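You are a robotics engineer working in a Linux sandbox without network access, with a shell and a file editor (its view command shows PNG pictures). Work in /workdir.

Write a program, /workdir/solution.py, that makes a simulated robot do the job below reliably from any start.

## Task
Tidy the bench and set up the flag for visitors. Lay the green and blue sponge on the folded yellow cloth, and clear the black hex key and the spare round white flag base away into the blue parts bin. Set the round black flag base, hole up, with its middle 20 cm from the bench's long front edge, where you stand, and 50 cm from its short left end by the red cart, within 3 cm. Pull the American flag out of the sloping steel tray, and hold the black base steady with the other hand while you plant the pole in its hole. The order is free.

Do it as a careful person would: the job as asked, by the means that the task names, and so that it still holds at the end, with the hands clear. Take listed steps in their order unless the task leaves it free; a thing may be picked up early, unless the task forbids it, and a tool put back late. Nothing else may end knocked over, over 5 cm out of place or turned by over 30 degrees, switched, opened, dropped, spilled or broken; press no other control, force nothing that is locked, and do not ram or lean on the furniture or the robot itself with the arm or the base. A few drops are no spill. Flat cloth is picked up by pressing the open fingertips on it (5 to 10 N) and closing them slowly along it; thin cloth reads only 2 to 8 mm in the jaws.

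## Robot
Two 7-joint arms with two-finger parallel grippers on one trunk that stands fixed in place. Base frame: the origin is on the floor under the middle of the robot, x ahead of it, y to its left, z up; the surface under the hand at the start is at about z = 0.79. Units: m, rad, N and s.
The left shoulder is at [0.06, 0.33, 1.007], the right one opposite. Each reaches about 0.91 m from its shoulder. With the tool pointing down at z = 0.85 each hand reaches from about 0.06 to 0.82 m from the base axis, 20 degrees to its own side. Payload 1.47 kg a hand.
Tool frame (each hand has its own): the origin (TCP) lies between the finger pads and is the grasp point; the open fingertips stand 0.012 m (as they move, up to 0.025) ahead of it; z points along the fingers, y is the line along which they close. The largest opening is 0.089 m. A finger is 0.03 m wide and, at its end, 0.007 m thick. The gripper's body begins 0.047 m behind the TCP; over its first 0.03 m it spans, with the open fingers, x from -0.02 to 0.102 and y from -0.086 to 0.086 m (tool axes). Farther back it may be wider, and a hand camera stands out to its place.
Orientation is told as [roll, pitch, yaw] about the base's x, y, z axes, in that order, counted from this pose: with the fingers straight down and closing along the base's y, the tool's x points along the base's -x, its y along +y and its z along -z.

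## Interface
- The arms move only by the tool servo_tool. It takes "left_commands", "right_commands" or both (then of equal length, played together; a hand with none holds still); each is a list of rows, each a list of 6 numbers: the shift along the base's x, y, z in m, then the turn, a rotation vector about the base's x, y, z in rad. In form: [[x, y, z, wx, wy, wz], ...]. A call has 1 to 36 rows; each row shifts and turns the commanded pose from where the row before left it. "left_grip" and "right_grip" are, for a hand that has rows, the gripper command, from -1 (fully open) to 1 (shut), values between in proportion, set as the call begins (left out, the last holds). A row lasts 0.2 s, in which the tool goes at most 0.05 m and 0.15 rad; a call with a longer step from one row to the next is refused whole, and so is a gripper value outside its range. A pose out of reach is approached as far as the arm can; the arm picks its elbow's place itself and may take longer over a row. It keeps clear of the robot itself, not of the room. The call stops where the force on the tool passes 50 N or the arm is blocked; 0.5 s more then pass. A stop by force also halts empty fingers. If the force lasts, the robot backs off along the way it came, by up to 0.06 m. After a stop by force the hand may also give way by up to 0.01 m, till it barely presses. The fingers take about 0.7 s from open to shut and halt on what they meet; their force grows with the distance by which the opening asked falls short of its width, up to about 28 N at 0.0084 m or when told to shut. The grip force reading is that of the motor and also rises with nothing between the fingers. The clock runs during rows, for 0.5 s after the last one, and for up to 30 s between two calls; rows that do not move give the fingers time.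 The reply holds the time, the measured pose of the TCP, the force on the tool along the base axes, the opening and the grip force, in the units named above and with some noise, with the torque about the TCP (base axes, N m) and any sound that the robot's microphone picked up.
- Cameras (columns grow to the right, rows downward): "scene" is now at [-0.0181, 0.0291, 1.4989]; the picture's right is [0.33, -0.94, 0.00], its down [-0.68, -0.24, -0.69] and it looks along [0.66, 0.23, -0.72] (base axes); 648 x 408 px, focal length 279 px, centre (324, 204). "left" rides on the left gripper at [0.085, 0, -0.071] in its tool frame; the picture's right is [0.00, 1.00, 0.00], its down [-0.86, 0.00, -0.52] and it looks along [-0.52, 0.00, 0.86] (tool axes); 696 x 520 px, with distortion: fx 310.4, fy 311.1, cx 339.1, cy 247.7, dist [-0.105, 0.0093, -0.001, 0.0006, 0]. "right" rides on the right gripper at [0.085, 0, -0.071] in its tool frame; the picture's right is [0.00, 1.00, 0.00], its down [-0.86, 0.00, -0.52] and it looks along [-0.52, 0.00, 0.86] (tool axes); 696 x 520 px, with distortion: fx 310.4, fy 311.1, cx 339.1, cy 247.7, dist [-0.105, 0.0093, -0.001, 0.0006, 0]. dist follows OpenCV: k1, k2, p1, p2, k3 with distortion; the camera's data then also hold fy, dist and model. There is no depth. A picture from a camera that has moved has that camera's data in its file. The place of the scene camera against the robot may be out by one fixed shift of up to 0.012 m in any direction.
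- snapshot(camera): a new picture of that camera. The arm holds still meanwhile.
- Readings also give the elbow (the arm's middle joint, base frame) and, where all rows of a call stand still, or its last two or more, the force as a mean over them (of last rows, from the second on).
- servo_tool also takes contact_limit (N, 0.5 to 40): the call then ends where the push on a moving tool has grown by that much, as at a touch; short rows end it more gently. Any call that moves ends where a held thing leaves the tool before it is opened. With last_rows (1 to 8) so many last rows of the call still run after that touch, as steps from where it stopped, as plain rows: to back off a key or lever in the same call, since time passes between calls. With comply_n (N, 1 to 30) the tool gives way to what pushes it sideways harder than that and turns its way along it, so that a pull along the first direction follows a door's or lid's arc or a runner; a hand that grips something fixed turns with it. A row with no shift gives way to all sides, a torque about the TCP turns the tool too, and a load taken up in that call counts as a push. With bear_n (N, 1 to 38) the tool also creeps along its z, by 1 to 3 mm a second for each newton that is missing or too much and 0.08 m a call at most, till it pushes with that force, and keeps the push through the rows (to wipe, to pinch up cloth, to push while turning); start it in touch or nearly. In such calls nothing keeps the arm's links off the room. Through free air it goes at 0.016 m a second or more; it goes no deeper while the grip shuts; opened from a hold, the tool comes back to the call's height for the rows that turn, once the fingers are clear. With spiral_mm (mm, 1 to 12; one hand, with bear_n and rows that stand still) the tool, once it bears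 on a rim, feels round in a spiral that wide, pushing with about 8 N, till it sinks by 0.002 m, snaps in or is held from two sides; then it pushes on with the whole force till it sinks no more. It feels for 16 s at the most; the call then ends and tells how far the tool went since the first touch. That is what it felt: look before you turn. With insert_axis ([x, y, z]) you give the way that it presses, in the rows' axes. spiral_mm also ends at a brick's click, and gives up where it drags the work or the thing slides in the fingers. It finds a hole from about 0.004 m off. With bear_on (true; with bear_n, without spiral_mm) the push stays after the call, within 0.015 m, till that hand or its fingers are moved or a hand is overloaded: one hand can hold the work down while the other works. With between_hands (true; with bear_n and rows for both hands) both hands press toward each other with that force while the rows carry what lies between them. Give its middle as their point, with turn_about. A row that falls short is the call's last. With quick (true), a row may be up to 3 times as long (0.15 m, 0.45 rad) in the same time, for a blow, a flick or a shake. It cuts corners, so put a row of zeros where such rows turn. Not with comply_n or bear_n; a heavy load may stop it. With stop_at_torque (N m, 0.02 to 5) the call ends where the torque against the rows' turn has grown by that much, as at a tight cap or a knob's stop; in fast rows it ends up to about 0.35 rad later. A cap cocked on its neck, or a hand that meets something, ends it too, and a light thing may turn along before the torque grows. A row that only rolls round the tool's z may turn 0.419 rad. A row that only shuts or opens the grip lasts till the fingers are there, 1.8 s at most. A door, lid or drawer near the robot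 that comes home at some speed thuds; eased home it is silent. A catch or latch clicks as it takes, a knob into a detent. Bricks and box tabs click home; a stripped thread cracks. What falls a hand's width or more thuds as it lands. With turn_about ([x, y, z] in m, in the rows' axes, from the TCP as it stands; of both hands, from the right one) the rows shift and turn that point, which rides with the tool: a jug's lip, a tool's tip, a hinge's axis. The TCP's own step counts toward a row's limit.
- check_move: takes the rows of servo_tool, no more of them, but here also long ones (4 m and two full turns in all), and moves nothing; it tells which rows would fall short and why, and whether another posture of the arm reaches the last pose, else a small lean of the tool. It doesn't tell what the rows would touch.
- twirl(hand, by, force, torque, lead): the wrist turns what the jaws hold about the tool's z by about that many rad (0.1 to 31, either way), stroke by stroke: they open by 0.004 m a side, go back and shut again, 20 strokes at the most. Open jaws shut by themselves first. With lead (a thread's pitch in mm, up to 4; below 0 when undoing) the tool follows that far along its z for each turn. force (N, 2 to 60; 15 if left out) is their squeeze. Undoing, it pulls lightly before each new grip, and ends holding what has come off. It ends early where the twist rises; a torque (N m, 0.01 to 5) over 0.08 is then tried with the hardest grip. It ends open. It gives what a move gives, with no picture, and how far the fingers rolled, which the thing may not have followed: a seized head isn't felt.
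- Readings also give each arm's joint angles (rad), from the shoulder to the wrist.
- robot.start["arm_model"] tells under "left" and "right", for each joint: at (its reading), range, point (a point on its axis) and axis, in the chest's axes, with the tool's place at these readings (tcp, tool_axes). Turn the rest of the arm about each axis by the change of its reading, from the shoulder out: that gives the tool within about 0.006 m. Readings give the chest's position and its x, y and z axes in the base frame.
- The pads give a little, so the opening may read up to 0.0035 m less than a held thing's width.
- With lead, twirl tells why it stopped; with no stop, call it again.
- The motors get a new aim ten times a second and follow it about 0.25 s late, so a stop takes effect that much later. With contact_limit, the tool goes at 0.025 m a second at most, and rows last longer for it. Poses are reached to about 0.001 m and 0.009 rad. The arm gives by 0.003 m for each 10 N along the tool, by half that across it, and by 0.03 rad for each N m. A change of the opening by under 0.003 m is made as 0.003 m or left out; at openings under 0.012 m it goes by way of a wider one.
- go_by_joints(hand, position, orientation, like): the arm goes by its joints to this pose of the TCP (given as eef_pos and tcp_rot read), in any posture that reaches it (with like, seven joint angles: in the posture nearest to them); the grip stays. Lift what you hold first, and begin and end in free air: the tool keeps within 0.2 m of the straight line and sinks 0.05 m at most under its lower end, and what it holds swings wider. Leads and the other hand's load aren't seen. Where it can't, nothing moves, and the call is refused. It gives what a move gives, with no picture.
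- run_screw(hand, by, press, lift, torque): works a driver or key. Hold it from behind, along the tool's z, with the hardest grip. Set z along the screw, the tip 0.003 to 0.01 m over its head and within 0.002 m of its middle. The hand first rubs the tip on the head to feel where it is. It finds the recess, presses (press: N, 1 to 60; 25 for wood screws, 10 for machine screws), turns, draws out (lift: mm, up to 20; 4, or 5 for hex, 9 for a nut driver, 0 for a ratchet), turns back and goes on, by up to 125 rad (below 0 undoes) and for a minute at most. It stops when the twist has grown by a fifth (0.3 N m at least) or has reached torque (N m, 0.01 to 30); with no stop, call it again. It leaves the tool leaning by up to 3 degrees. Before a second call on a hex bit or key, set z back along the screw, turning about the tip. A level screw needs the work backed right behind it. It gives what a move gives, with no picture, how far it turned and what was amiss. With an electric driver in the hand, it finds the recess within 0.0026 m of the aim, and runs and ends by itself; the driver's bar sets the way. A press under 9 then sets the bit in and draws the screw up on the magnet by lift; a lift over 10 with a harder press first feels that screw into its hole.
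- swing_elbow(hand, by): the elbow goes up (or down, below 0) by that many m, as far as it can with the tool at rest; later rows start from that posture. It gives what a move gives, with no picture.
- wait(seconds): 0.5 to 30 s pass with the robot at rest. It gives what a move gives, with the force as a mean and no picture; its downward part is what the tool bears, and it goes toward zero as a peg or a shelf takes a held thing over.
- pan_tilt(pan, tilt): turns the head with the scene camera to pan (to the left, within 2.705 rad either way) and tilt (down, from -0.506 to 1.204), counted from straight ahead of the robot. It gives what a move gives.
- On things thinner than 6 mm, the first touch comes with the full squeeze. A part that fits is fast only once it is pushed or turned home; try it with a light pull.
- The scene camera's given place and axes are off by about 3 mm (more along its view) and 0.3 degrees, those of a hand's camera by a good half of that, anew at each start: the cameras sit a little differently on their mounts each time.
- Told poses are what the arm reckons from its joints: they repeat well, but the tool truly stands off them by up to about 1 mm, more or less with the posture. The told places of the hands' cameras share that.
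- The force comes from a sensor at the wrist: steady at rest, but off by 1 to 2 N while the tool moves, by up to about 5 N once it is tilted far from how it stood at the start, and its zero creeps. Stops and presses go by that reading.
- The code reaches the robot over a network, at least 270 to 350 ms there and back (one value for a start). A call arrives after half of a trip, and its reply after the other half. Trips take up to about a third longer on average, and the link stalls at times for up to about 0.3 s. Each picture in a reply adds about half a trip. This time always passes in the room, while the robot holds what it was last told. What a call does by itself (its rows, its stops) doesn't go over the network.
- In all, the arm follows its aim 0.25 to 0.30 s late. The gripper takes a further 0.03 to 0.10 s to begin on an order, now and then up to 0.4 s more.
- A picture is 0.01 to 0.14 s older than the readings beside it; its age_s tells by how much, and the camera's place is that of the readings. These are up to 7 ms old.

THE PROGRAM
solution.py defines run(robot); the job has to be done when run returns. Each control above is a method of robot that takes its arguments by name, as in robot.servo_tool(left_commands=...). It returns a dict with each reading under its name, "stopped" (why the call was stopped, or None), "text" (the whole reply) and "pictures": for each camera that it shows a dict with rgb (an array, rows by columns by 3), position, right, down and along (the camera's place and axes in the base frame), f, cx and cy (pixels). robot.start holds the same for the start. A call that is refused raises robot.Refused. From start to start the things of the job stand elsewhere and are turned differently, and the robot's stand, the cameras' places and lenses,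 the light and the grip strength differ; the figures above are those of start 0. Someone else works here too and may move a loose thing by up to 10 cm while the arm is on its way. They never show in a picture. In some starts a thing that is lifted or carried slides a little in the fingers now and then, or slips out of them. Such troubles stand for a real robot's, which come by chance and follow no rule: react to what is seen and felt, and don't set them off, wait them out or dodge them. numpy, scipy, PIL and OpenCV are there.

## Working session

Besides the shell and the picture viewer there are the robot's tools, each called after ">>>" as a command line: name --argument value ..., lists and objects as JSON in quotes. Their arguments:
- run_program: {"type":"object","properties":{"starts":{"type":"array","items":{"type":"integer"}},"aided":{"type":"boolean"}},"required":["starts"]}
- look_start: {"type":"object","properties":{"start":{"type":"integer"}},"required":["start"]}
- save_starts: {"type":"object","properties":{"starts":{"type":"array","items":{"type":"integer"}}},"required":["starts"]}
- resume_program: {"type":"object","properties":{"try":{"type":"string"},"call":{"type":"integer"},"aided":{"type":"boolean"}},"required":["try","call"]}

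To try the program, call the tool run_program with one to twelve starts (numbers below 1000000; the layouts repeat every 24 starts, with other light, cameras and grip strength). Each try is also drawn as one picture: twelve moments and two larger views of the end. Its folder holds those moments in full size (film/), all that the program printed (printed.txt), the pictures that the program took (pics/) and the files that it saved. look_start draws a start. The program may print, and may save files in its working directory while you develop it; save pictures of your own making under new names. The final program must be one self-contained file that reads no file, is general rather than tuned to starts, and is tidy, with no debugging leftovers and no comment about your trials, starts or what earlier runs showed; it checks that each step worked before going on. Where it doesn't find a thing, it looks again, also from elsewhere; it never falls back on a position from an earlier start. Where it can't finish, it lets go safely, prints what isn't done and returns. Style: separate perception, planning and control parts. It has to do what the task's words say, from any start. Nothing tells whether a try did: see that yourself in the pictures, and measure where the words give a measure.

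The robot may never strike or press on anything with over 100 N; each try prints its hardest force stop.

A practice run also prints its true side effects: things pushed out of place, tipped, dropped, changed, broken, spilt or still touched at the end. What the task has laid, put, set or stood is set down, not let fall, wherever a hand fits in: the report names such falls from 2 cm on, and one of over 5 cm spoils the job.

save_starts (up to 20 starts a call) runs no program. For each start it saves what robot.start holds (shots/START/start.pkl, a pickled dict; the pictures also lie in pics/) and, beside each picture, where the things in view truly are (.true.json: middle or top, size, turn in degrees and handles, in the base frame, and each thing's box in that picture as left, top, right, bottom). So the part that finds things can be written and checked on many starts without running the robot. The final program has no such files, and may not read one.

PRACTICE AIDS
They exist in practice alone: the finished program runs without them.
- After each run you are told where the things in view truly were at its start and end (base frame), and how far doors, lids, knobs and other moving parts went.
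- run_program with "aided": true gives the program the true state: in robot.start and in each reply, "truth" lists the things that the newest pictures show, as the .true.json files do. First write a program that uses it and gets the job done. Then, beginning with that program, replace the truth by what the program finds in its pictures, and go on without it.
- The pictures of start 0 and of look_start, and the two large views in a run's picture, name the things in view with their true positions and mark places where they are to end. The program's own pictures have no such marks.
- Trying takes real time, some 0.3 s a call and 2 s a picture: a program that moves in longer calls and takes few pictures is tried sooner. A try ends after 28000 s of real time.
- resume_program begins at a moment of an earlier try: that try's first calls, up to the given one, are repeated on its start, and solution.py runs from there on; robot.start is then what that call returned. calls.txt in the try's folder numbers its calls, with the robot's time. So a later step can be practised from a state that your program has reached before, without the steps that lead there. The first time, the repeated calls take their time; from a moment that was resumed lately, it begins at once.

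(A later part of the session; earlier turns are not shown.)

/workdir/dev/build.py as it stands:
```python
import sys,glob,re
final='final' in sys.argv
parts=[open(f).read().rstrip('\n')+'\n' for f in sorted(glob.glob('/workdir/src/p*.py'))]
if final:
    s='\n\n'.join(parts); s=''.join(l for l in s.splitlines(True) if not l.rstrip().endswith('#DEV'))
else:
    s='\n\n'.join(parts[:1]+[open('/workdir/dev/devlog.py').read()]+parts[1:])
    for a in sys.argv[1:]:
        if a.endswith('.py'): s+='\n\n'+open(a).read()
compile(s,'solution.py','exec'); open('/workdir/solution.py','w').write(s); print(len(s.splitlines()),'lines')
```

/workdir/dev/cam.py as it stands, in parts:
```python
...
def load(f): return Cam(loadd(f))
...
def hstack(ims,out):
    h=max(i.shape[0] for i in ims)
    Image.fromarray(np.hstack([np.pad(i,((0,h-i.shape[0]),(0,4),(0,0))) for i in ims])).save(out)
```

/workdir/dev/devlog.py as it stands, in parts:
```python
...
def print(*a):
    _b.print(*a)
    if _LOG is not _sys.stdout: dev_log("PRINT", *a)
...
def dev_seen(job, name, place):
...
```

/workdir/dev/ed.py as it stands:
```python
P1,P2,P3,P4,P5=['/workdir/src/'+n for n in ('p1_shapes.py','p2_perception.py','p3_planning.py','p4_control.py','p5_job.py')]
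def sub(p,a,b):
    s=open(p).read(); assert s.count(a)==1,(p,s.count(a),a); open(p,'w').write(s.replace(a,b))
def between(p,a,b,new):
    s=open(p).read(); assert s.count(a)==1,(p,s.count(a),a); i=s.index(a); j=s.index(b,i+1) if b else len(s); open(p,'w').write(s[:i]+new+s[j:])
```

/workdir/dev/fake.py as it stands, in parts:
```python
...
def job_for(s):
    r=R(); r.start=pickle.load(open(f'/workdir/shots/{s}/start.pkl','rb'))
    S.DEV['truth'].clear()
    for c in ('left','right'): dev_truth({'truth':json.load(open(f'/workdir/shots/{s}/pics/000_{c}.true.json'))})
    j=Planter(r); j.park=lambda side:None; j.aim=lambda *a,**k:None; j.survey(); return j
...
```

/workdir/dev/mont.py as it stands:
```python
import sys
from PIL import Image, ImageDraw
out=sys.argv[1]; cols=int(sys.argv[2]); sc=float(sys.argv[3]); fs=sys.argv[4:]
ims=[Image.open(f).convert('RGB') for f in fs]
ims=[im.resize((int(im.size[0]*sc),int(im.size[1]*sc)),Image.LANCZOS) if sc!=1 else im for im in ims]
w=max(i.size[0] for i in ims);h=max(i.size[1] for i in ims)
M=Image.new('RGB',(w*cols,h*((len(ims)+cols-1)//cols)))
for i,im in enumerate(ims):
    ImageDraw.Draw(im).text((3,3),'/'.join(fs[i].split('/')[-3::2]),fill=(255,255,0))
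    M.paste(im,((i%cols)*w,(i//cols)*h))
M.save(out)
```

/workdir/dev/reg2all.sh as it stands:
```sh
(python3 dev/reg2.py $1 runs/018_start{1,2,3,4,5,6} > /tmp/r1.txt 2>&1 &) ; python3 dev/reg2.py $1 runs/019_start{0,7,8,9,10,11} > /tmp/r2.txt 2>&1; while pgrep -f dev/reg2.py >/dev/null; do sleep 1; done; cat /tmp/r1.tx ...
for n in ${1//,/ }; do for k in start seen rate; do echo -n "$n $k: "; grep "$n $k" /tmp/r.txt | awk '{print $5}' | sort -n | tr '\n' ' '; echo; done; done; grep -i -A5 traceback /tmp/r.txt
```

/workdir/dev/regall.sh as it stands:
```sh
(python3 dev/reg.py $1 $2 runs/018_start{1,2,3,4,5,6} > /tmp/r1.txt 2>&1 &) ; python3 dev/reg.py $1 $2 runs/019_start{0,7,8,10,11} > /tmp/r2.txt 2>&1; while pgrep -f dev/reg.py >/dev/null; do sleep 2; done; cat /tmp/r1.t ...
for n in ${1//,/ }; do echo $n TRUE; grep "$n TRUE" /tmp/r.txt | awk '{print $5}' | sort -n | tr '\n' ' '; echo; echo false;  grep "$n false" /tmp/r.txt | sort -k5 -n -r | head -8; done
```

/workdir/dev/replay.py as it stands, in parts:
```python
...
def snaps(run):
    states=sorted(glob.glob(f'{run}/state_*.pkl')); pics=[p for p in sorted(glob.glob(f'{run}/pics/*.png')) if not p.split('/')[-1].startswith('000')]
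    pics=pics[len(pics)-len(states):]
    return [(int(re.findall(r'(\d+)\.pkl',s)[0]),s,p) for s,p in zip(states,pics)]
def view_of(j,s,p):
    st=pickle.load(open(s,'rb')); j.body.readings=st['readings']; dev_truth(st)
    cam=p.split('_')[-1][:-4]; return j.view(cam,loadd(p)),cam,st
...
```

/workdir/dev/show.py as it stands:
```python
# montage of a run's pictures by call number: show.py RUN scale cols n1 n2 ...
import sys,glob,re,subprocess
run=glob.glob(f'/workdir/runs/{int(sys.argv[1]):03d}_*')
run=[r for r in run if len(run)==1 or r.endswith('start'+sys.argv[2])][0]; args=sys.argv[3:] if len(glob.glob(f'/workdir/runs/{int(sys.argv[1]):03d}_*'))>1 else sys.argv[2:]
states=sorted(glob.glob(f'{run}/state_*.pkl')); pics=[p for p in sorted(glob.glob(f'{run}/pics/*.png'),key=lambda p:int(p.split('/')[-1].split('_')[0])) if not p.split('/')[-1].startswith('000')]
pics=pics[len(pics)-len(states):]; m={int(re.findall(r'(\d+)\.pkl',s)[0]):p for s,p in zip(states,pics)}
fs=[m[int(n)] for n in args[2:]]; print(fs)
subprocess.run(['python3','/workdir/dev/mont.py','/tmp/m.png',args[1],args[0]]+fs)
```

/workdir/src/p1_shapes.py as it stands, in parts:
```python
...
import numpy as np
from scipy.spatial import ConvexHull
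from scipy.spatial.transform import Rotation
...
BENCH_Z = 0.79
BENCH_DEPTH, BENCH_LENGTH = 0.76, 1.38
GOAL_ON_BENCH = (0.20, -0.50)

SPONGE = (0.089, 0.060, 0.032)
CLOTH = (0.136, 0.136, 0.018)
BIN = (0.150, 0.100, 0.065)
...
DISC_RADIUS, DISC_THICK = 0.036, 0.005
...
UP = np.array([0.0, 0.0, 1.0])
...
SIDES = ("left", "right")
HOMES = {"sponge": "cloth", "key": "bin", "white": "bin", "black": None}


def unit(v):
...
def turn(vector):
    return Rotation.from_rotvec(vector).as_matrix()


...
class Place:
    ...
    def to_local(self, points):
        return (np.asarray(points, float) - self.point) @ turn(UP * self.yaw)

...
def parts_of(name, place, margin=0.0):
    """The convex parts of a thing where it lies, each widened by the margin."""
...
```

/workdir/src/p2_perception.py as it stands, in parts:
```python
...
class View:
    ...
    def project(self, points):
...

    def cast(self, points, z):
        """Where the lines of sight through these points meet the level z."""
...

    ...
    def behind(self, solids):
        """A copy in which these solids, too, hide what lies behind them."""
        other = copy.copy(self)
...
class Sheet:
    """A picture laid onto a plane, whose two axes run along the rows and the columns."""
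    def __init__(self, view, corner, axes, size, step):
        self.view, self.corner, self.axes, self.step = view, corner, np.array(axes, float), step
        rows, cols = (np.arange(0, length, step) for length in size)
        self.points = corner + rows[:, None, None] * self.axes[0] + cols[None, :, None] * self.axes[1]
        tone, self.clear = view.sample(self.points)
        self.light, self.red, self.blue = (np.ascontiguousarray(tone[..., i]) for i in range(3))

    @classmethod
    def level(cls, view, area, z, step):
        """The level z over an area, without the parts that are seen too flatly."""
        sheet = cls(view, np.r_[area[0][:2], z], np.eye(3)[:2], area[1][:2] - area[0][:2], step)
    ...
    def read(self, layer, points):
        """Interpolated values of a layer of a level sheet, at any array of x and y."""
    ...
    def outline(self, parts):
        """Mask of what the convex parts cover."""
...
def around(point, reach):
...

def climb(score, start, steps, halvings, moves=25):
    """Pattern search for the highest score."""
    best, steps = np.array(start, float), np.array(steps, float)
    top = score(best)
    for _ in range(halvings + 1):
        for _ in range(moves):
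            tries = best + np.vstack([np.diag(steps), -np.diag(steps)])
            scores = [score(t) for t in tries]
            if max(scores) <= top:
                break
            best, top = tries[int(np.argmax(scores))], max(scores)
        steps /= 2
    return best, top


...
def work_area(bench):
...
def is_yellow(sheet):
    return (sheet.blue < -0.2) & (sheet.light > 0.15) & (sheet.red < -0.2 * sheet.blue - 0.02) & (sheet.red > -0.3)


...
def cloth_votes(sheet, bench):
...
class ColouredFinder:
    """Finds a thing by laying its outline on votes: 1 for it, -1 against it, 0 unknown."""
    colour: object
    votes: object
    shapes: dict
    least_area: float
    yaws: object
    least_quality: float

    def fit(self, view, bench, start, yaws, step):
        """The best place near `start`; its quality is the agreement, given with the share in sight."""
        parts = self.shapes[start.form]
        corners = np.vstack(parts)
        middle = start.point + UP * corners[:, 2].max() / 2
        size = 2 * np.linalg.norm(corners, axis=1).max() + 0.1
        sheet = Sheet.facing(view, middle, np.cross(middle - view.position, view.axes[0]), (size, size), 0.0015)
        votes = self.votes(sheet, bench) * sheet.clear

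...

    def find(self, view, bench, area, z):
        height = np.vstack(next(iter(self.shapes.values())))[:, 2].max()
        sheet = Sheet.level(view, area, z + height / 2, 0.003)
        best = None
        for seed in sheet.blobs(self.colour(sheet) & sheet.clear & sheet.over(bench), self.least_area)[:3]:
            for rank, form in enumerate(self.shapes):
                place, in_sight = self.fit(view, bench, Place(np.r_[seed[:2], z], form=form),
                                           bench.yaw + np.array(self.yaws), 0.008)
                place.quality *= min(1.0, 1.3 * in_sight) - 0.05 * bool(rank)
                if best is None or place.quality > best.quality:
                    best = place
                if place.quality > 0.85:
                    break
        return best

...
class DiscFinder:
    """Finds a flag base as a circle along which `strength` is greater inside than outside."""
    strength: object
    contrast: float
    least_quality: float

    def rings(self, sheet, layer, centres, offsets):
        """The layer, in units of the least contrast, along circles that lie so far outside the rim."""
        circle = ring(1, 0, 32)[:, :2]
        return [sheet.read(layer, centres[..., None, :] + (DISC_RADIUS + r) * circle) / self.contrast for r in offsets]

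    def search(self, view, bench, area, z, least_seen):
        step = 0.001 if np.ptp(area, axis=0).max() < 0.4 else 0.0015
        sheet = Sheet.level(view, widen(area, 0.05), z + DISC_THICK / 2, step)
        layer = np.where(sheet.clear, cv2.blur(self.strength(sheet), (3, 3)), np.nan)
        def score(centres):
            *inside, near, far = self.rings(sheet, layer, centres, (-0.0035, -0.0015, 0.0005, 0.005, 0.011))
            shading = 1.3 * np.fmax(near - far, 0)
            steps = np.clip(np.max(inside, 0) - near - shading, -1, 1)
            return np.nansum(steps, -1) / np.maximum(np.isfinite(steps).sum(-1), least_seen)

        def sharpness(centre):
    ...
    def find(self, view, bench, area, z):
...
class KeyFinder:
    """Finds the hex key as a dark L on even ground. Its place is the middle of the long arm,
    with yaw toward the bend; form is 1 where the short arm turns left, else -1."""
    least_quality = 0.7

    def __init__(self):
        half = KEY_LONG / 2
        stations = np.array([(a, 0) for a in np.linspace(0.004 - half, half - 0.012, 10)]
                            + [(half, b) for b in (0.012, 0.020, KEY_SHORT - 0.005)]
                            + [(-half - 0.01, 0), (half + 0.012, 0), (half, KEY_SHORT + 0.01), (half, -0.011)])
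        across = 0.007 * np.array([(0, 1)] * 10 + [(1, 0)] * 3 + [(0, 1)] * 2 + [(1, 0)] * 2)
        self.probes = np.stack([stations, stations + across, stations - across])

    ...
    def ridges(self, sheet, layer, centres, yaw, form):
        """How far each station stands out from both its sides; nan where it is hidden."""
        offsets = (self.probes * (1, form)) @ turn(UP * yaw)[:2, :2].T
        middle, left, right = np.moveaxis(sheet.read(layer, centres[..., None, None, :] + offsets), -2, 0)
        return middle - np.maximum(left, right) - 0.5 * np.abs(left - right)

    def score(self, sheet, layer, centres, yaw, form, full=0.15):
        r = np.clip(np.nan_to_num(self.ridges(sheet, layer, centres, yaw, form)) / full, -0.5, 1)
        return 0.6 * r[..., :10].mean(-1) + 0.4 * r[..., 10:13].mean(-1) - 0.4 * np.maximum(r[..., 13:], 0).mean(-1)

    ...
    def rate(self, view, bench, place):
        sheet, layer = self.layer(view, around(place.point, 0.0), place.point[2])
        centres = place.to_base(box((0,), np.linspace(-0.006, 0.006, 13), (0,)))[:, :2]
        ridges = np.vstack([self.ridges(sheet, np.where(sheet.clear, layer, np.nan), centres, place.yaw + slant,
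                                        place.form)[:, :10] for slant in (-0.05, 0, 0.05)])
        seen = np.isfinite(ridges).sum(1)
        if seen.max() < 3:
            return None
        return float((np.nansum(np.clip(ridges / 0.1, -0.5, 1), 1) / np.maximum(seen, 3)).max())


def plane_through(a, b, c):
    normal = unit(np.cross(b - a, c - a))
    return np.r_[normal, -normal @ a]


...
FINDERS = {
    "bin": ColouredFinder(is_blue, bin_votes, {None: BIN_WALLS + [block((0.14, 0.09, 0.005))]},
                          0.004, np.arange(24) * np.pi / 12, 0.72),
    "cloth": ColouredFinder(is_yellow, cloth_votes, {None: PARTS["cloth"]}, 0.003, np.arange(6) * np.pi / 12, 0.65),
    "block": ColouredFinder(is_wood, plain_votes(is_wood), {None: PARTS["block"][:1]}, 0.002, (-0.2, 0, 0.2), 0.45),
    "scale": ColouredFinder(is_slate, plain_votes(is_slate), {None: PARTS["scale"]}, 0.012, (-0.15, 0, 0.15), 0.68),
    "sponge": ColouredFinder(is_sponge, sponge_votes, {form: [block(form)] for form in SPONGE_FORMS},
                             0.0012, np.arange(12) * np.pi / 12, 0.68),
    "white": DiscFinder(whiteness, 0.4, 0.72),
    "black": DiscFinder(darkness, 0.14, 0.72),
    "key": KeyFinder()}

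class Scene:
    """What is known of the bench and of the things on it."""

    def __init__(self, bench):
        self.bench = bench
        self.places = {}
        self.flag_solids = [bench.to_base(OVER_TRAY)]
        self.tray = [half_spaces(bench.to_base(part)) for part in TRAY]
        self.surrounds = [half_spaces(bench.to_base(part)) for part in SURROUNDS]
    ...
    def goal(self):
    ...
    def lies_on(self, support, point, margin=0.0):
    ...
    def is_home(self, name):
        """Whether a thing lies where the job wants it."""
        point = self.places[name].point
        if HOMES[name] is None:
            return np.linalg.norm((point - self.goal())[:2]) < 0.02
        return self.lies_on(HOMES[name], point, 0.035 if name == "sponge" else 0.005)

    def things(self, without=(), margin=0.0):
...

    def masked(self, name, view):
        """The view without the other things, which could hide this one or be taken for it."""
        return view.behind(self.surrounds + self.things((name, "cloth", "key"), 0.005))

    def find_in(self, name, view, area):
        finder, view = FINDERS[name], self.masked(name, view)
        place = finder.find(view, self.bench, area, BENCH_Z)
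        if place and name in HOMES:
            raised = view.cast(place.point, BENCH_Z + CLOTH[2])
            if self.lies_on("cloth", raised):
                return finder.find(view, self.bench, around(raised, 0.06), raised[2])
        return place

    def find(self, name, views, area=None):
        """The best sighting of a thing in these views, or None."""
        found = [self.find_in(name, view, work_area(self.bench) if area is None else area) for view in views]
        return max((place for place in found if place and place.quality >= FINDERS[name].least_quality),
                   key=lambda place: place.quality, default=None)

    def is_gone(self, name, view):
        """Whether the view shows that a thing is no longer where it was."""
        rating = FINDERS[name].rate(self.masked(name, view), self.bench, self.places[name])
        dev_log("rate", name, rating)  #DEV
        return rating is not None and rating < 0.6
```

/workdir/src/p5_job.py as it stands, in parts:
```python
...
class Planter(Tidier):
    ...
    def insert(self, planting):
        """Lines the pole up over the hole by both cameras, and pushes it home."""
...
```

```bash
cd /workdir; cat > /tmp/t1.py <<'E'
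import sys; sys.path.insert(0,'/workdir/dev')
from replay import *
out=[]
for run,s,n in (('019_start10',10,21),('018_start3',3,21),('018_start1',1,14),('018_start2',2,17),('018_start5',5,28)):
    j=job_for(s)
    for k,st,p in snaps('runs/'+run):
        if k==n:
            v,cam,_=view_of(j,st,p); pl=j.scene.places['cloth']; j.scene.places.pop('sponge')
            v=j.scene.masked('cloth',v)
            sh=Sheet.level(v,around(pl.point,0.11),BENCH_Z+0.018,0.00075)
            d=(cloth_votes(sh,j.scene.bench)*100+128).astype(np.uint8); d=np.dstack([d]*3); d[~sh.clear,2]=200
            px=v.project(sh.points).astype(np.float32); rgb=cv2.remap(v.rgb,px,None,cv2.INTER_LINEAR).astype(np.uint8)[...,::-1].copy()
            m=sh.outline(parts_of('cloth',pl)).astype(np.uint8); cs,_=cv2.findContours(m,cv2.RETR_LIST,cv2.CHAIN_APPROX_NONE)
            cv2.drawContours(d,cs,-1,(0,255,0),1); cv2.drawContours(rgb,cs,-1,(0,255,0),1)
            out.append(np.vstack([rgb,d]))
cv2.imwrite('/tmp/m.png',np.hstack(out))
E
python3 /tmp/t1.py | grep -v '^\['
```

```text
(no output)
```

View /tmp/m.png

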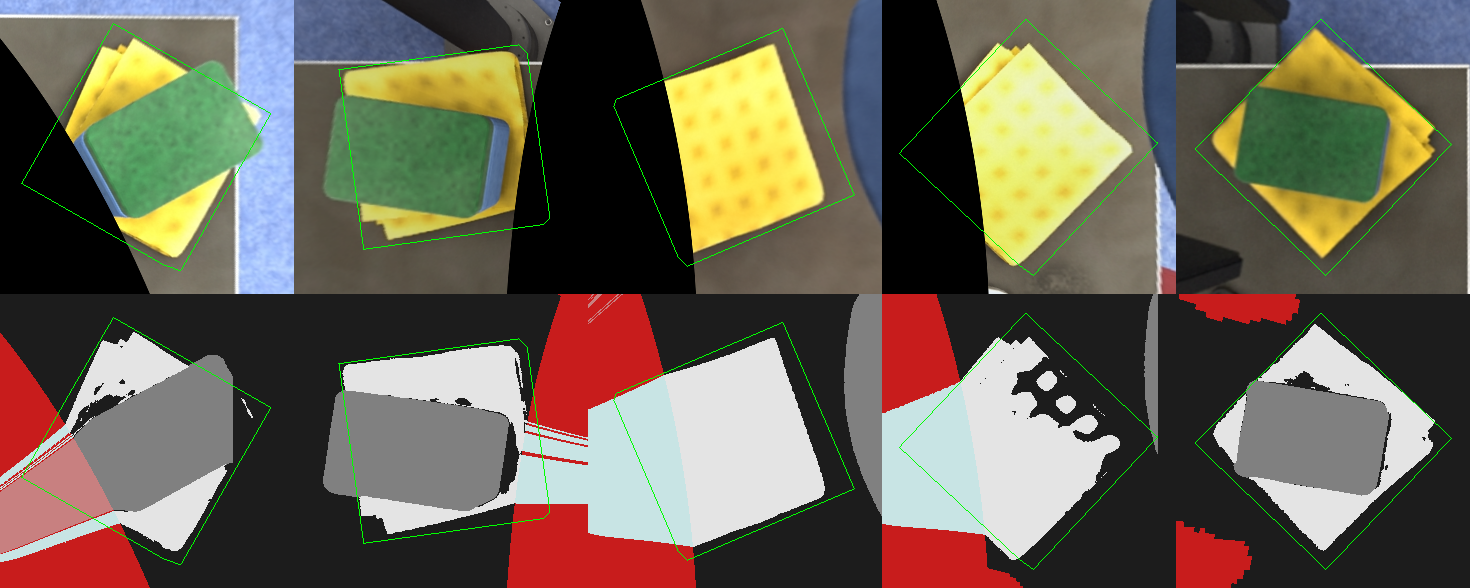

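```bash
cd /workdir; cat > /tmp/e.py <<'E'
import sys; sys.path.insert(0,'/workdir/dev')
from ed import *
sub(P1,"GOAL_ON_BENCH = (0.20, -0.50)","EDGE_TRIM = 0.004\nGOAL_ON_BENCH = (0.20 + EDGE_TRIM, -0.50 - EDGE_TRIM)")
sub(P1,"CLOTH = (0.136, 0.136, 0.018)","CLOTH = (0.123, 0.123, 0.018)")
sub(P1,"from scipy.spatial import ConvexHull","from scipy import ndimage\nfrom scipy.spatial import ConvexHull")
sub(P2,"""    return (sheet.blue < -0.2) & (sheet.light > 0.15) & (sheet.red < -0.2 * sheet.blue - 0.02) & (sheet.red > -0.3)
""","""    washed_out = (sheet.blue < -0.08) & (sheet.light > sheet.view.glare - 0.2)
    strong = (sheet.blue < -0.6) | (sheet.blue < -0.2) & (sheet.light > 0.15)
    return (strong | washed_out) & (sheet.red < -0.25 * sheet.blue - 0.03) & (sheet.red > -0.3)
""")
sub(P2,"    yaws: object\n    least_quality: float\n","    yaws: object\n    least_quality: float\n    least_rating: float = 0.6\n")
sub(P2,"    contrast: float\n    least_quality: float\n","    contrast: float\n    least_quality: float\n    least_rating: float = 0.33\n")
sub(P2,"    least_quality = 0.7\n","    least_quality, least_rating = 0.8, 0.5\n")
sub(P2,"0.0012, np.arange(12) * np.pi / 12, 0.68),","0.0012, np.arange(12) * np.pi / 12, 0.8),")
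sub(P2,"DiscFinder(darkness, 0.14, 0.72)","DiscFinder(darkness, 0.14, 0.6)")
sub(P2,"DiscFinder(whiteness, 0.4, 0.72)","DiscFinder(whiteness, 0.4, 0.7)")
sub(P2,"rating is not None and rating < 0.6","rating is not None and rating < FINDERS[name].least_rating")
sub(P2,"np.linalg.norm((point - self.goal())[:2]) < 0.02","np.linalg.norm((point - self.goal())[:2]) < 0.018")
sub(P2,"""0.035 if name == "sponge" else 0.005)""","""0.03 if name == "sponge" else 0.005)""")
between(P2,"    def masked(self","    def find(self, name, views",'''    def masked(self, name, view):
        """The view without the other things, which could hide this one or be taken for it."""
        harmless = (name, "cloth", "key") + ("bin",) * (name == "white")
        return view.behind(self.surrounds + self.things(harmless, 0.005))

    def find_in(self, name, view, area):
        """A sighting in one view; where that falls on the cloth or the bin, one at that height."""
        finder, view = FINDERS[name], self.masked(name, view)
        place = finder.find(view, self.bench, area, BENCH_Z)
        for support, height in SUPPORTS.items() if place and name in HOMES else ():
            raised = view.cast(place.point, BENCH_Z + height)
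            if self.lies_on(support, raised):
                return finder.find(view, self.bench, around(raised, 0.06), raised[2])
        return place

''')
sub(P1,'''"white": "bin", "black": None}\n''','''"white": "bin", "black": None}\nSUPPORTS = {"cloth": CLOTH[2], "bin": 0.007}\n''')
E
python3 /tmp/e.py; python3 dev/build.py; bash dev/reg2all.sh cloth,white,bin,sponge,key;  grep -E "(white) (rate|seen|start) (0\.[0-8]|None|-)" /tmp/r.txt; python3 -c "
import pickle; print(pickle.load(open('/workdir/shots/0/start.pkl','rb'))['arm_model']['left']['range'])"
```

```text
2006 lines
cloth start: 0.91 0.93 0.94 0.94 0.94 0.94 0.95 0.95 0.95 0.96 0.96 0.96 
cloth seen: None None 0.63 0.64 0.68 0.81 0.85 0.95 0.96 0.97 0.97 0.97 
cloth rate: None 0.77 0.82 0.83 0.83 0.83 0.84 0.85 0.86 0.88 0.88 0.89 0.90 0.91 0.92 0.94 0.95 
white start: 0.90 0.91 0.96 0.97 1.00 1.00 1.00 1.00 1.00 1.00 1.00 1.00 
white seen: None None None None None None None None None None 0.03 1.00 1.00 1.00 1.00 1.00 1.00 1.00 1.00 1.00 1.00 1.00 1.00 1.00 1.00 1.00 
white rate: 0.00 0.55 0.60 0.61 0.63 0.74 0.75 0.75 0.78 0.80 0.82 0.90 0.92 
bin start: 0.93 0.94 0.94 0.94 0.94 0.95 0.95 0.95 0.96 0.96 0.97 0.98 
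bin seen: 0.59 0.62 0.63 0.66 0.76 0.76 0.77 0.77 0.78 0.78 0.79 0.80 0.81 0.81 0.82 0.82 0.82 0.84 0.85 0.86 0.86 0.86 0.87 0.88 0.89 0.94 
bin rate: 0.82 0.86 0.86 0.87 0.88 0.89 0.89 0.89 0.89 0.89 0.90 0.90 0.91 0.92 0.92 0.92 0.92 0.94 0.94 0.94 0.94 0.95 0.95 0.95 0.96 
sponge start: 0.95 0.95 0.96 0.96 0.96 0.96 0.96 0.96 0.97 0.97 0.97 0.97 
sponge seen: 0.51 0.56 0.62 0.71 0.71 0.73 0.74 0.90 0.91 0.92 0.92 0.92 0.92 0.92 0.92 0.93 0.94 0.94 0.95 0.95 0.95 0.95 0.96 0.96 0.96 0.96 0.96 0.97 0.97 0.98 
sponge rate: None 0.67 0.75 0.94 0.95 0.95 0.95 0.96 0.96 0.96 0.96 0.97 0.98 0.98 0.99 
key start: None None 0.92 0.93 0.93 0.99 1.00 1.00 1.00 1.00 1.00 1.00 
key seen: None 0.57 0.60 0.63 0.70 0.72 0.74 0.74 0.87 0.95 0.97 0.98 0.99 0.99 0.99 0.99 0.99 0.99 0.99 1.00 1.00 1.00 1.00 1.00 1.00 1.00 1.00 1.00 1.00 1.00 1.00 1.00 1.00 1.00 1.00 1.00 1.00 1.00 1.00 1.00 1.00 1.00 1.00 1.00 1.00 1.00 1.00 1.00 
key rate: -0.25 0.11 0.75 0.83 0.89 0.96 1.00 1.00 1.00 1.00 1.00 1.00 1.00 1.00 1.00 1.00 1.00 1.00 1.00 1.00 1.00 1.00 1.00 
018_start1 52 white rate 0.75 was 0.870 z 0.83
018_start1 64 white seen None was None shift - 
018_start2 102 white rate 0.63 was 0.847 z 0.83
018_start2 114 white seen None was None shift - 
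018_start3 47 white rate 0.00 was 0.0 z 0.83
018_start3 55 white rate 0.78 was 0.857 z 0.83
018_start3 67 white seen 0.03 was None shift 10.3 
018_start4 73 white rate 0.55 was 0.808 z 0.82
018_start4 85 white seen None was None shift - 
018_start5 66 white seen None was None shift - 
018_start6 58 white seen None was None shift - 
019_start0 89 white rate 0.74 was 0.793 z 0.83
019_start0 101 white seen None was None shift - 
019_start7 48 white rate 0.61 was 0.881 z 0.83
019_start7 60 white seen None was None shift - 
019_start8 31 white rate 0.80 was 0.821 z 0.83
019_start8 43 white seen None was None shift - 
019_start10 47 white rate 0.82 was 0.900 z 0.83
019_start10 63 white rate 0.75 was 0.847 z 0.83
019_start10 75 white seen None was None shift - 
019_start11 70 white rate 0.60 was 0.805 z 0.83
019_start11 82 white seen None was None shift - 
[[-3.05433, 3.05433], [-2.02458, 2.05949], [-3.05433, 3.05433], [-0.05236, 3.15905], [-3.05433, 3.05433], [-1.65806, 3.10669], [-3.05433, 3.05433]]
```

```bash
cd /workdir; grep -E "(key|sponge|cloth) (rate|seen|start) (0\.[0-7]|None|-)" /tmp/r.txt; cat > /tmp/t1.py <<'E'
import sys; sys.path.insert(0,'/workdir/dev')
from replay import *
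out=[]
for run,s,n in (('018_start1',1,64),('018_start2',2,114),('018_start3',3,67),('018_start4',4,85),('018_start5',5,66),('018_start6',6,58),('019_start0',0,101),('019_start7',7,60),('019_start8',8,43),('019_start10',10,75),('019_start11',11,82)):
    j=job_for(s)
    for k,st,p in snaps('runs/'+run):
        if k==n:
            v,cam,_=view_of(j,st,p); pl=j.scene.places['bin']; j.scene.places={'bin':pl}
            f=j.scene.find_in('white',v,around(pl.point,0.12)); dev_seen(j,'white',f); print('RES',run,f and (round(f.quality,2),pl.to_local(f.point)))
            j.scene.places['white']=f; j.scene.is_gone('white',v)
            sh=Sheet.level(v,around(pl.point,0.1),BENCH_Z+0.01,0.0008)
            px=v.project(sh.points).astype(np.float32); rgb=cv2.remap(v.rgb,px,None,cv2.INTER_LINEAR).astype(np.uint8)[...,::-1].copy(); rgb[~sh.clear,2]=255
            if f:
                c=((f.point[:2]-sh.corner[:2])/sh.step)[::-1]; cv2.circle(rgb,tuple(int(x) for x in c),int(DISC_RADIUS/sh.step),(0,255,0),1)
            out.append(rgb[:250,:250])
out.append(out[0]*0)
cv2.imwrite('/tmp/m.png',np.vstack([np.hstack(out[:6]),np.hstack(out[6:])]))
E
python3 /tmp/t1.py | grep -E 'RES|rate'
```

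```text
018_start3 41 key seen 0.74 was 0.74 shift 2.7 
018_start4 0 key start None
018_start4 22 cloth seen 0.63 was None shift 2.0 load
018_start4 47 key seen 0.74 was 0.74 shift 4.0 
018_start4 50 key seen 0.72 was 0.73 shift 0.0 
018_start5 21 cloth seen None was None shift - load
018_start5 48 key seen 0.60 was 1.00 shift 3.4 
018_start6 13 cloth seen 0.68 was None shift 10.8 load
018_start6 20 cloth rate 0.77 was 0.746 z 0.96
018_start6 40 key seen 0.63 was 1.00 shift 26.7 
019_start0 59 key rate -0.25 was -0.23 z 0.82
019_start0 61 key seen None was None shift - 
019_start7 14 cloth seen 0.64 was None shift 3.5 load
019_start8 0 key start None
019_start8 4 key seen 0.57 was 0.72 shift 19.8 
019_start8 16 cloth seen None was None shift - load
019_start8 16 cloth rate None was None z 0.96
019_start9 20 sponge seen 0.74 was 0.73 shift 2.2 
019_start9 24 sponge seen 0.51 was None shift 22.2 
019_start9 24 sponge rate 0.75 was 0.751 z 0.93
019_start9 27 sponge rate None was None z 0.82
019_start9 31 sponge seen 0.56 was None shift 12.6 
019_start9 35 sponge seen 0.73 was 0.73 shift 4.7 
019_start9 38 sponge seen 0.71 was 0.69 shift 6.8 
019_start9 41 sponge rate 0.67 was 0.669 z 0.83
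019_start9 45 sponge seen 0.62 was None shift 11.3 
019_start9 47 sponge seen 0.71 was 0.76 shift 9.0 
019_start9 70 key rate 0.75 was 0.75 z 0.82
019_start11 30 key rate 0.11 was 0.133 z 0.82
019_start11 62 key seen 0.70 was 0.98 shift 10.3 
RES 018_start1 (0.64, array([0.0065, 0.0072, 0.007 ]))
[  0] rate white 0.6413567066192627
RES 018_start2 (0.43, array([ 0.0196, -0.0122,  0.007 ]))
[  0] rate white 0.4375
RES 018_start3 (0.53, array([ 0.0053, -0.0131,  0.007 ]))
[  0] rate white 0.5302387475967407
RES 018_start4 (0.91, array([-0.005 , -0.0022,  0.007 ]))
[  0] rate white 0.933340311050415
RES 018_start5 (0.94, array([-0.0034,  0.0082,  0.007 ]))
[  0] rate white 0.9375
RES 018_start6 (0.68, array([ 0.0075, -0.013 ,  0.007 ]))
[  0] rate white 0.6942566633224487
RES 019_start0 (0.85, array([ 0.0051, -0.0051,  0.007 ]))
[  0] rate white 0.8490347862243652
RES 019_start7 (0.46, array([ 0.0032, -0.0111,  0.007 ]))
[  0] rate white 0.4367835819721222
RES 019_start8 (0.6, array([ 0.0156, -0.0104,  0.007 ]))
[  0] rate white 0.5990103483200073
RES 019_start10 (0.49, array([ 0.008 , -0.0147,  0.007 ]))
[  0] rate white 0.5126607418060303
RES 019_start11 (0.38, array([ 0.0173, -0.0119,  0.007 ]))
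[  0] rate white 0.38148897886276245
```

View /tmp/m.png

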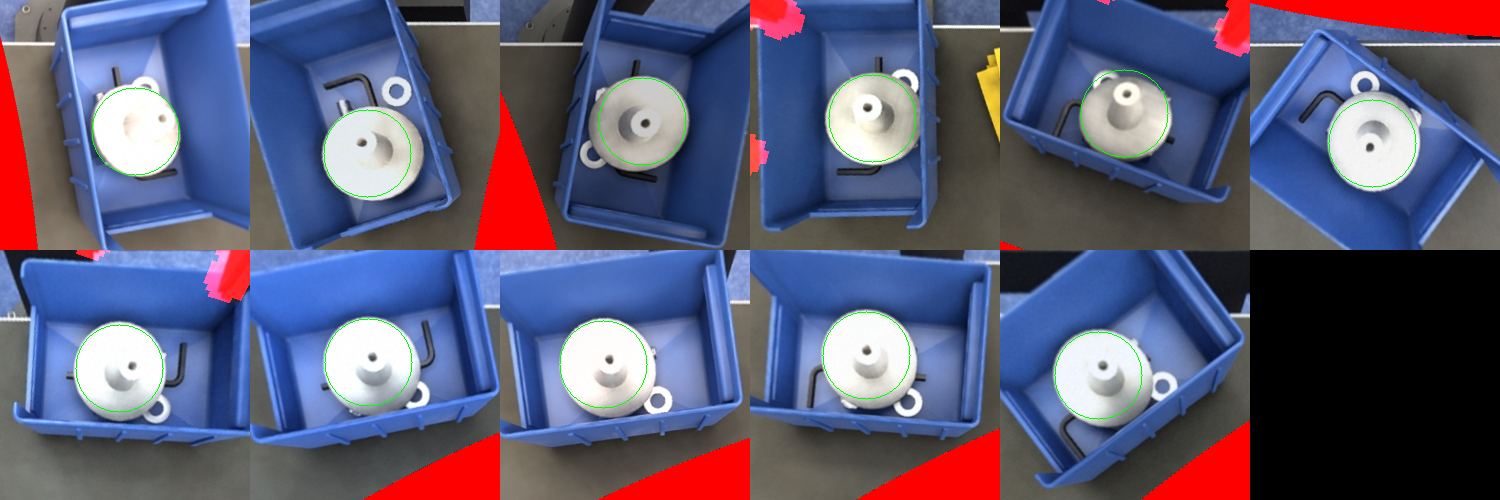

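```bash
cd /workdir; python3 dev/show.py 18 4 1 2 47 50; grep -E "^\[ ?(4[0-9]|5[0-8])\]" runs/018_start4/printed.txt | cut -c1-200
```

```text
['/workdir/runs/018_start4/pics/062_left.png', '/workdir/runs/018_start4/pics/066_left.png']
[ 40]    servo l  p [0.6439 0.405  0.9263] w 0.0055 gf 27.0 F [-0.4 -0.3  0. ] t 100.0 cpu 11  
[ 40] PLAN key set left  cost 2.49 [0.4518 0.3052 0.835 ] z [-0.17 -0.01 -0.99] x [ 0.98  0.03 -0.17] back [0.   0.   0.12] q [ 0.06 -0.11 -0.    2.17  0.02  1.25  0.08]
[ 41]    go_by l  p [0.5831 0.3556 0.9475] w 0.0 gf 15.3 F [ 0.1 -1.4  1.7] t 101.9 cpu 11 STOP stopped (left hand): the held thing left the tool; the commanded pose is now the measured one ['heard: t
[ 42]    servo l {'left_grip': 0.33} p [0.5833 0.358  0.9446] w 0.0299 gf 0.1 F [-0.1 -0.4  0.5] t 104.0 cpu 11  
[ 43]    servo l  p [0.5833 0.358  0.9446] w 0.0299 gf 0.0 F [-0.3 -0.4  0.4] t 105.1 cpu 11  
[ 44]    servo r {'right_grip': -1.0} p [ 0.3298 -0.5701  1.1571] w 0.0889 gf 0.1 F [ 0.2 -0.2  0. ] t 107.6 cpu 11  
[ 45]    servo r  p [ 0.3299 -0.5701  1.157 ] w 0.0889 gf 0.0 F [ 0.2 -0.1  0. ] t 108.8 cpu 11  
[ 46]    go_by l  p [0.5866 0.3629 1.0584] w 0.0299 gf 0.1 F [1.  0.6 0. ] t 110.5 cpu 11  
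[ 47]    snap left
[ 47] seen key [0.5263 0.3744 0.79  ] yaw 79 q 0.74 -1 err [-29.8   4.4] tyaw 79.0 tilt 180
[ 47] PLAN key left  cost 1.35 [0.5277 0.3817 0.8181] z [-0.03 -0.17 -0.98] x [ 0.19  0.97 -0.17] back [0.   0.   0.11] q [-0.17  0.09 -0.01  2.04  0.19  1.08  1.11]
[ 48]    servo l {'left_grip': 0.42} p [0.5866 0.3622 1.0584] w 0.026 gf 0.0 F [-0.1  0.1  0.5] t 115.4 cpu 14  
[ 49]    go_by l  p [0.527  0.3817 0.9276] w 0.026 gf 0.1 F [-0.9 -0.4 -0.1] t 117.0 cpu 14  
[ 50]    snap left
[ 50] seen key [0.5238 0.3764 0.79  ] yaw 72 q 0.73 -1 err [-32.3   6.4] tyaw 79.0 tilt 180
[ 51]    servo l  p [0.5266 0.3832 0.9289] w 0.026 gf 0.0 F [-0.1 -0.5  0.4] t 119.0 cpu 14  
[ 52]    servo l {'contact_limit': 4} p [0.5269 0.3828 0.8234] w 0.026 gf 0.0 F [-0.1 -0.5  0.2] t 125.3 cpu 14  
[ 53]    snap left
[ 53] rate key 1.0
[ 54]    servo l {'contact_limit': 3} p [0.5262 0.3846 0.8176] w 0.026 gf 0.1 F [-0.2 -0.4  0.9] t 128.6 cpu 14 STOP stopped in row 9 (left hand): the force on the tool changed by as much as was asked
[ 55]    servo l  p [0.5264 0.3846 0.8175] w 0.0255 gf 0.1 F [-0.5 -0.3  2.8] t 129.7 cpu 14  
[ 56]    servo l {'left_grip': 1.0} p [0.5264 0.3849 0.8174] w 0.0064 gf 27.2 F [-0.6  0.2  2.8] t 131.8 cpu 14  
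[ 57]    servo l  p [0.5259 0.3842 0.8262] w 0.0055 gf 26.9 F [ 0.1 -0.5  0.2] t 133.3 cpu 14  
[ 58]    servo l  p [0.5259 0.3849 0.9265] w 0.0055 gf 27.0 F [-0.3 -0.6  0. ] t 135.7 cpu 14  
[ 58] PLAN key set left  cost 2.63 [0.4528 0.3065 0.8344] z [-0.17 -0.01 -0.99] x [ 0.98  0.03 -0.17] back [0.   0.   0.12] q [ 0.05 -0.1  -0.    2.16  0.02  1.25  0.07]
```

View /tmp/m.png

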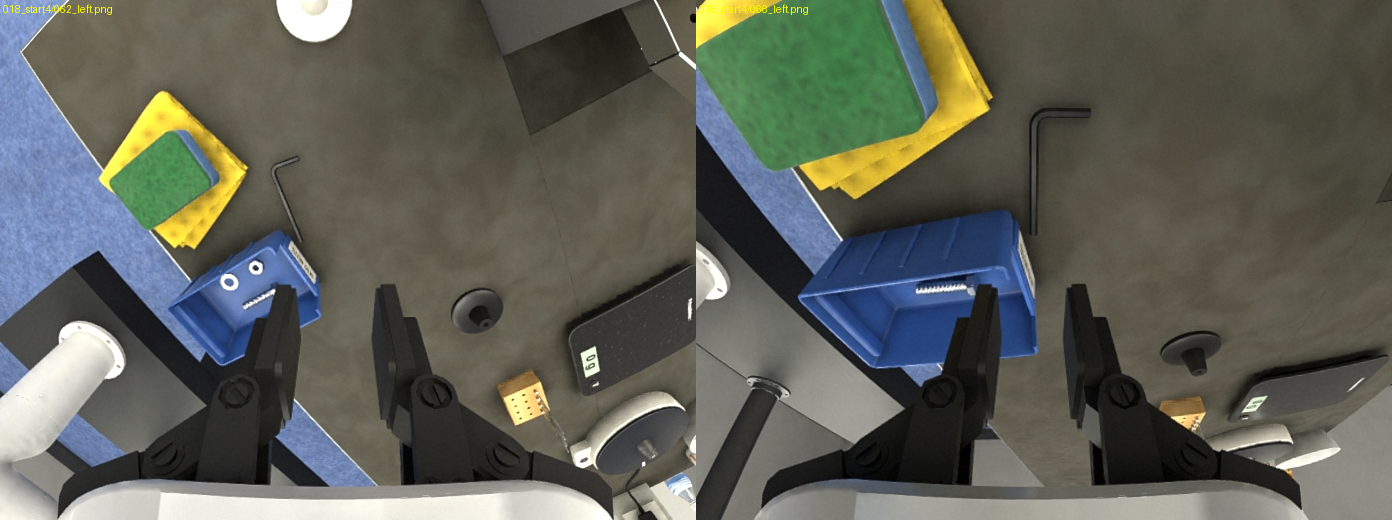

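```bash
cd /workdir; cat > /tmp/e.py <<'E'
import sys; sys.path.insert(0,'/workdir/dev')
from ed import *
between(P2,"        r = np.clip(np.nan_to_num(self.ridges(","    def find(self, view, bench, area, z):\n        sheet, layer",'''        r = np.clip(self.ridges(sheet, layer, centres, yaw, form) / full, -0.5, 1)
        return (0.6 * mean_seen(r[..., :10], 7) + 0.4 * mean_seen(r[..., 10:13], 2.5)
                - 0.4 * mean_seen(np.maximum(r[..., 13:], 0), 4))

''')
between(P2,"        seen = np.isfinite(ridges).sum(1)","def plane_through",'''        if np.isfinite(ridges).sum(1).max() < 3:
            return None
        return float(mean_seen(np.clip(ridges / 0.1, -0.5, 1), 3).max())


''')
sub(P2,"""            steps = np.clip(np.max(inside, 0) - near - shading, -1, 1)
            return np.nansum(steps, -1) / np.maximum(np.isfinite(steps).sum(-1), least_seen)
""","""            return mean_seen(np.clip(np.max(inside, 0) - near - shading, -1, 1), least_seen)
""")
sub(P2,"def climb(",'''def mean_seen(values, least):
    """Mean along the last axis of the values that aren't nan, filled up with zeros to the least count."""
    return np.nansum(values, -1) / np.maximum(np.isfinite(values).sum(-1), least)


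def climb(''')
between(P2,"        for support, height in SUPPORTS","    def find(self, name, views",'''        for support, heights in SUPPORTS.items() if place and name in HOMES else ():
            points = [view.cast(place.point, BENCH_Z + height) for height in heights]
            if self.lies_on(support, points[0]):
                return best_of(finder.find(view, self.bench, around(point, 0.05), point[2]) for point in points)
        return place

''')
between(P2,"        found = [self.find_in(name","    def is_gone",'''        place = best_of(self.find_in(name, view, work_area(self.bench) if area is None else area) for view in views)
        return place if place and place.quality >= FINDERS[name].least_quality else None

''')
sub(P2,"class Scene:",'''def best_of(places):
    return max(filter(None, places), key=lambda place: place.quality, default=None)


class Scene:''')
sub(P1,'''SUPPORTS = {"cloth": CLOTH[2], "bin": 0.007}''','''SUPPORTS = {"cloth": (CLOTH[2],), "bin": (0.004, 0.014, 0.024)}''')
E
python3 /tmp/e.py; python3 dev/build.py; python3 /tmp/t1.py | grep -E 'RES'; time bash dev/regall.sh key 2
```

```text
2013 lines
RES 018_start1 (0.8, array([0.0054, 0.0046, 0.014 ]))
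RES 018_start2 (0.78, array([ 0.0251, -0.0018,  0.024 ]))
RES 018_start3 (0.9, array([ 0.003 , -0.0085,  0.014 ]))
RES 018_start4 (0.84, array([-0.003 ,  0.0054,  0.024 ]))
RES 018_start5 (0.95, array([-0.0043,  0.005 ,  0.014 ]))
RES 018_start6 (0.97, array([ 0.0031, -0.0051,  0.024 ]))
RES 019_start0 (0.92, array([ 0.0054, -0.0011,  0.014 ]))
RES 019_start7 (0.88, array([-0.0007, -0.0003,  0.024 ]))
RES 019_start8 (0.9, array([ 0.0107, -0.0001,  0.024 ]))
RES 019_start10 (0.98, array([ 0.002 , -0.0063,  0.024 ]))
RES 019_start11 (0.96, array([ 0.0153, -0.0005,  0.024 ]))
key TRUE
0.41 0.58 0.59 0.60 0.64 0.71 0.85 0.87 0.87 0.89 0.93 0.97 0.99 0.99 0.99 1.00 1.00 1.00 1.00 1.00 1.00 1.00 1.00 1.00 1.00 1.00 1.00 1.00 1.00 1.00 1.00 1.00 
false
018_start5 5 key false 0.93 477 [0.796 0.159]
019_start10 57 key false 0.84 398 [0.502 0.337]
018_start4 5 key false 0.80 178 [0.725 0.249]
019_start8 4 key false 0.72 300 [0.425 0.201]
018_start4 85 key false 0.72 479 [0.823 0.016]
018_start2 125 key false 0.72 232 [0.438 0.576]
018_start5 51 key false 0.64 424 [0.748 0.076]
018_start1 64 key false 0.63 254 [ 0.625 -0.162]
real	1m7.488s
user	0m47.622s
sys	0m3.378s
```

```bash
cd /workdir; cat > /tmp/t1.py <<'E'
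import sys; sys.path.insert(0,'/workdir/dev')
from replay import *
out=[]
for run,s,n in (('018_start5',5,5),('019_start10',10,57),('018_start4',4,5),('019_start8',8,4),('018_start4',4,85),('018_start2',2,125)):
    j=job_for(s); base=dict(j.scene.places)
    for k,st,p in snaps('runs/'+run):
        if k==n:
            v,cam,_=view_of(j,st,p); j.scene.places={k:base[k] for k in ('bin','cloth','block','scale') if k in base}
            f=j.scene.find_in('key',v,work_area(j.scene.bench)); v=j.scene.masked('key',v); print('RES',f.quality,j.scene.bench.to_local(f.point))
            sh,layer=KeyFinder.layer(v,around(f.point,0.01),f.point[2])
            px=v.project(sh.points).astype(np.float32); rgb=cv2.remap(v.rgb,px,None,cv2.INTER_LINEAR).astype(np.uint8)[...,::-1].copy()
            d=np.dstack([np.clip(layer*200+128,0,255).astype(np.uint8)]*3); d[~sh.clear,2]=255
            m=sh.outline(parts_of('key',f,0.003)).astype(np.uint8); cs,_=cv2.findContours(m,cv2.RETR_LIST,cv2.CHAIN_APPROX_NONE); cv2.drawContours(d,cs,-1,(0,255,0),1)
            out.append(cv2.resize(np.vstack([rgb[:160,:160],d[:160,:160]]),None,fx=1.6,fy=1.6))
cv2.imwrite('/tmp/m.png',np.hstack(out))
E
python3 /tmp/t1.py | grep RES
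```

```text
RES 0.9329910616079966 [ 0.5319 -0.5234  0.    ]
RES 0.8353786404927572 [ 0.0896 -0.0961  0.018 ]
RES 0.8013429673512776 [ 0.3635 -0.4321  0.    ]
RES 0.7168636703491211 [ 0.1147 -0.2337  0.    ]
RES 0.7176808493477957 [ 0.4625 -0.6642  0.    ]
RES 0.722451705024356 [ 0.2295 -0.1575  0.    ]
```

View /tmp/m.png

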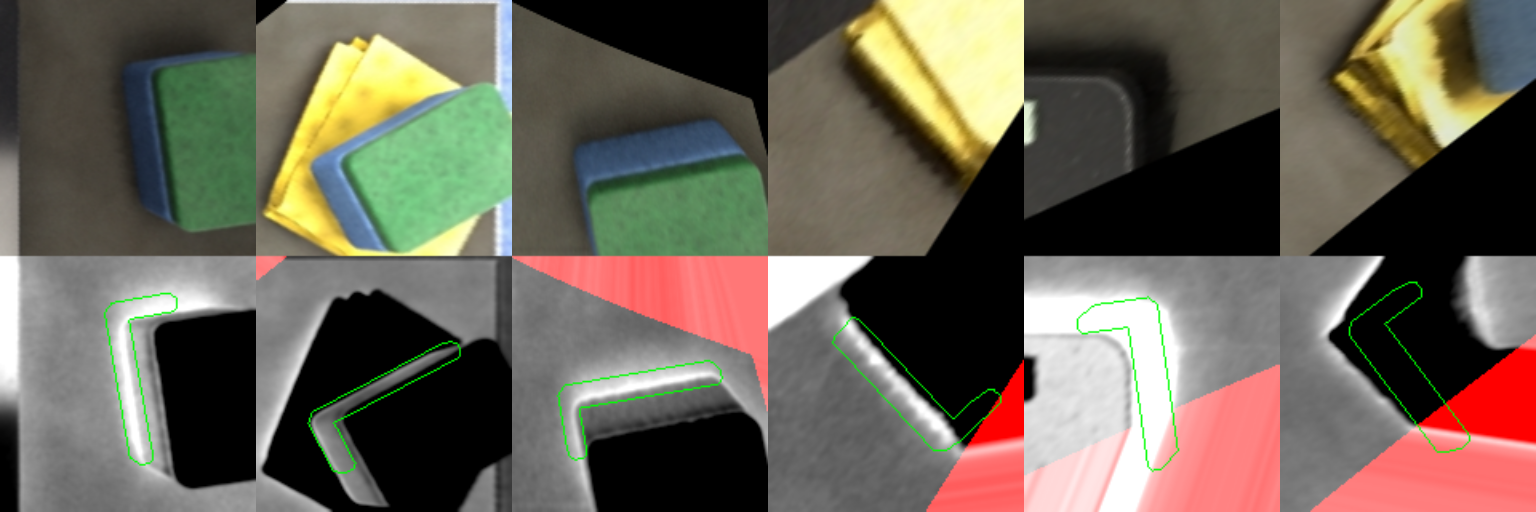

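```bash
cd /workdir; cat > /tmp/e.py <<'E'
import sys; sys.path.insert(0,'/workdir/dev')
from ed import *
sub(P2,'''        offsets = (self.probes * (1, form)) @ turn(UP * yaw)[:2, :2].T
        middle, left, right = np.moveaxis(sheet.read(layer, centres[..., None, None, :] + offsets), -2, 0)
        return middle - np.maximum(left, right) - 0.5 * np.abs(left - right)
''','''        points = centres[..., None, None, :] + (self.probes * (1, form)) @ turn(UP * yaw)[:2, :2].T
        middle, left, right = np.moveaxis(sheet.read(layer, points), -2, 0)
        tints = sheet.read(sheet.tint, points[..., 1:, :, :])
        unlike = 0.5 * np.abs(left - right) + np.maximum(np.ptp(tints, axis=-2) - 0.08, 0)
        return middle - np.maximum(left, right) - unlike
''')
sub(P2,"""for i in range(3))

    @classmethod
    def level""","""for i in range(3))
        self.tint = cv2.blur(self.blue - self.red, (3, 3))

    @classmethod
    def level""")
E
python3 /tmp/e.py; python3 dev/build.py; time bash dev/regall.sh key 2; bash dev/reg2all.sh key; grep -E "(key) (rate|seen|start) (0\.[0-8]|None|-)" /tmp/r.txt
```

```text
2016 lines
key TRUE
0.35 0.40 0.58 0.60 0.71 0.71 0.85 0.87 0.87 0.89 0.93 0.97 0.99 0.99 0.99 1.00 1.00 1.00 1.00 1.00 1.00 1.00 1.00 1.00 1.00 1.00 1.00 1.00 1.00 1.00 1.00 1.00 
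false
018_start5 5 key false 0.71 393 [0.646 0.158]
018_start4 5 key false 0.71 415 [0.823 0.031]
018_start4 85 key false 0.67 479 [0.823 0.016]
018_start4 91 key false 0.61 269 [0.653 0.138]
018_start5 12 key false 0.60 521 [0.771 0.083]
018_start2 114 key false 0.60 503 [ 0.459 -0.089]
018_start5 51 key false 0.58 424 [0.748 0.076]
019_start8 4 key false 0.56 295 [0.429 0.079]
key start: None None 0.93 0.93 0.99 1.00 1.00 1.00 1.00 1.00 1.00 1.00 
key seen: None 0.14 0.68 0.79 0.82 0.86 0.88 0.89 0.92 0.95 0.97 0.98 0.99 0.99 0.99 0.99 0.99 0.99 0.99 1.00 1.00 1.00 1.00 1.00 1.00 1.00 1.00 1.00 1.00 1.00 1.00 1.00 1.00 1.00 1.00 1.00 1.00 1.00 1.00 1.00 1.00 1.00 1.00 1.00 1.00 1.00 1.00 1.00 
key rate: -0.25 0.11 0.75 0.83 0.87 0.96 1.00 1.00 1.00 1.00 1.00 1.00 1.00 1.00 1.00 1.00 1.00 1.00 1.00 1.00 1.00 1.00 1.00 
018_start3 41 key seen 0.82 was 0.74 shift 8.6 
018_start4 0 key start None
018_start4 47 key seen 0.88 was 0.74 shift 4.0 
018_start4 50 key seen 0.86 was 0.73 shift 0.0 
018_start5 48 key seen 0.68 was 1.00 shift 26.2 
018_start6 40 key seen 0.79 was 1.00 shift 31.9 
019_start0 41 key rate 0.83 was 0.825 z 0.82
019_start0 59 key rate -0.25 was -0.23 z 0.82
019_start0 61 key seen None was None shift - 
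019_start8 0 key start None
019_start8 4 key seen 0.14 was 0.72 shift 28.5 
019_start9 70 key rate 0.75 was 0.75 z 0.82
019_start11 30 key rate 0.11 was 0.133 z 0.82
019_start11 38 key rate 0.87 was 0.797 z 0.83
019_start11 62 key seen 0.89 was 0.98 shift 26.2 
real	1m25.190s
user	1m7.873s
sys	0m4.476s
```

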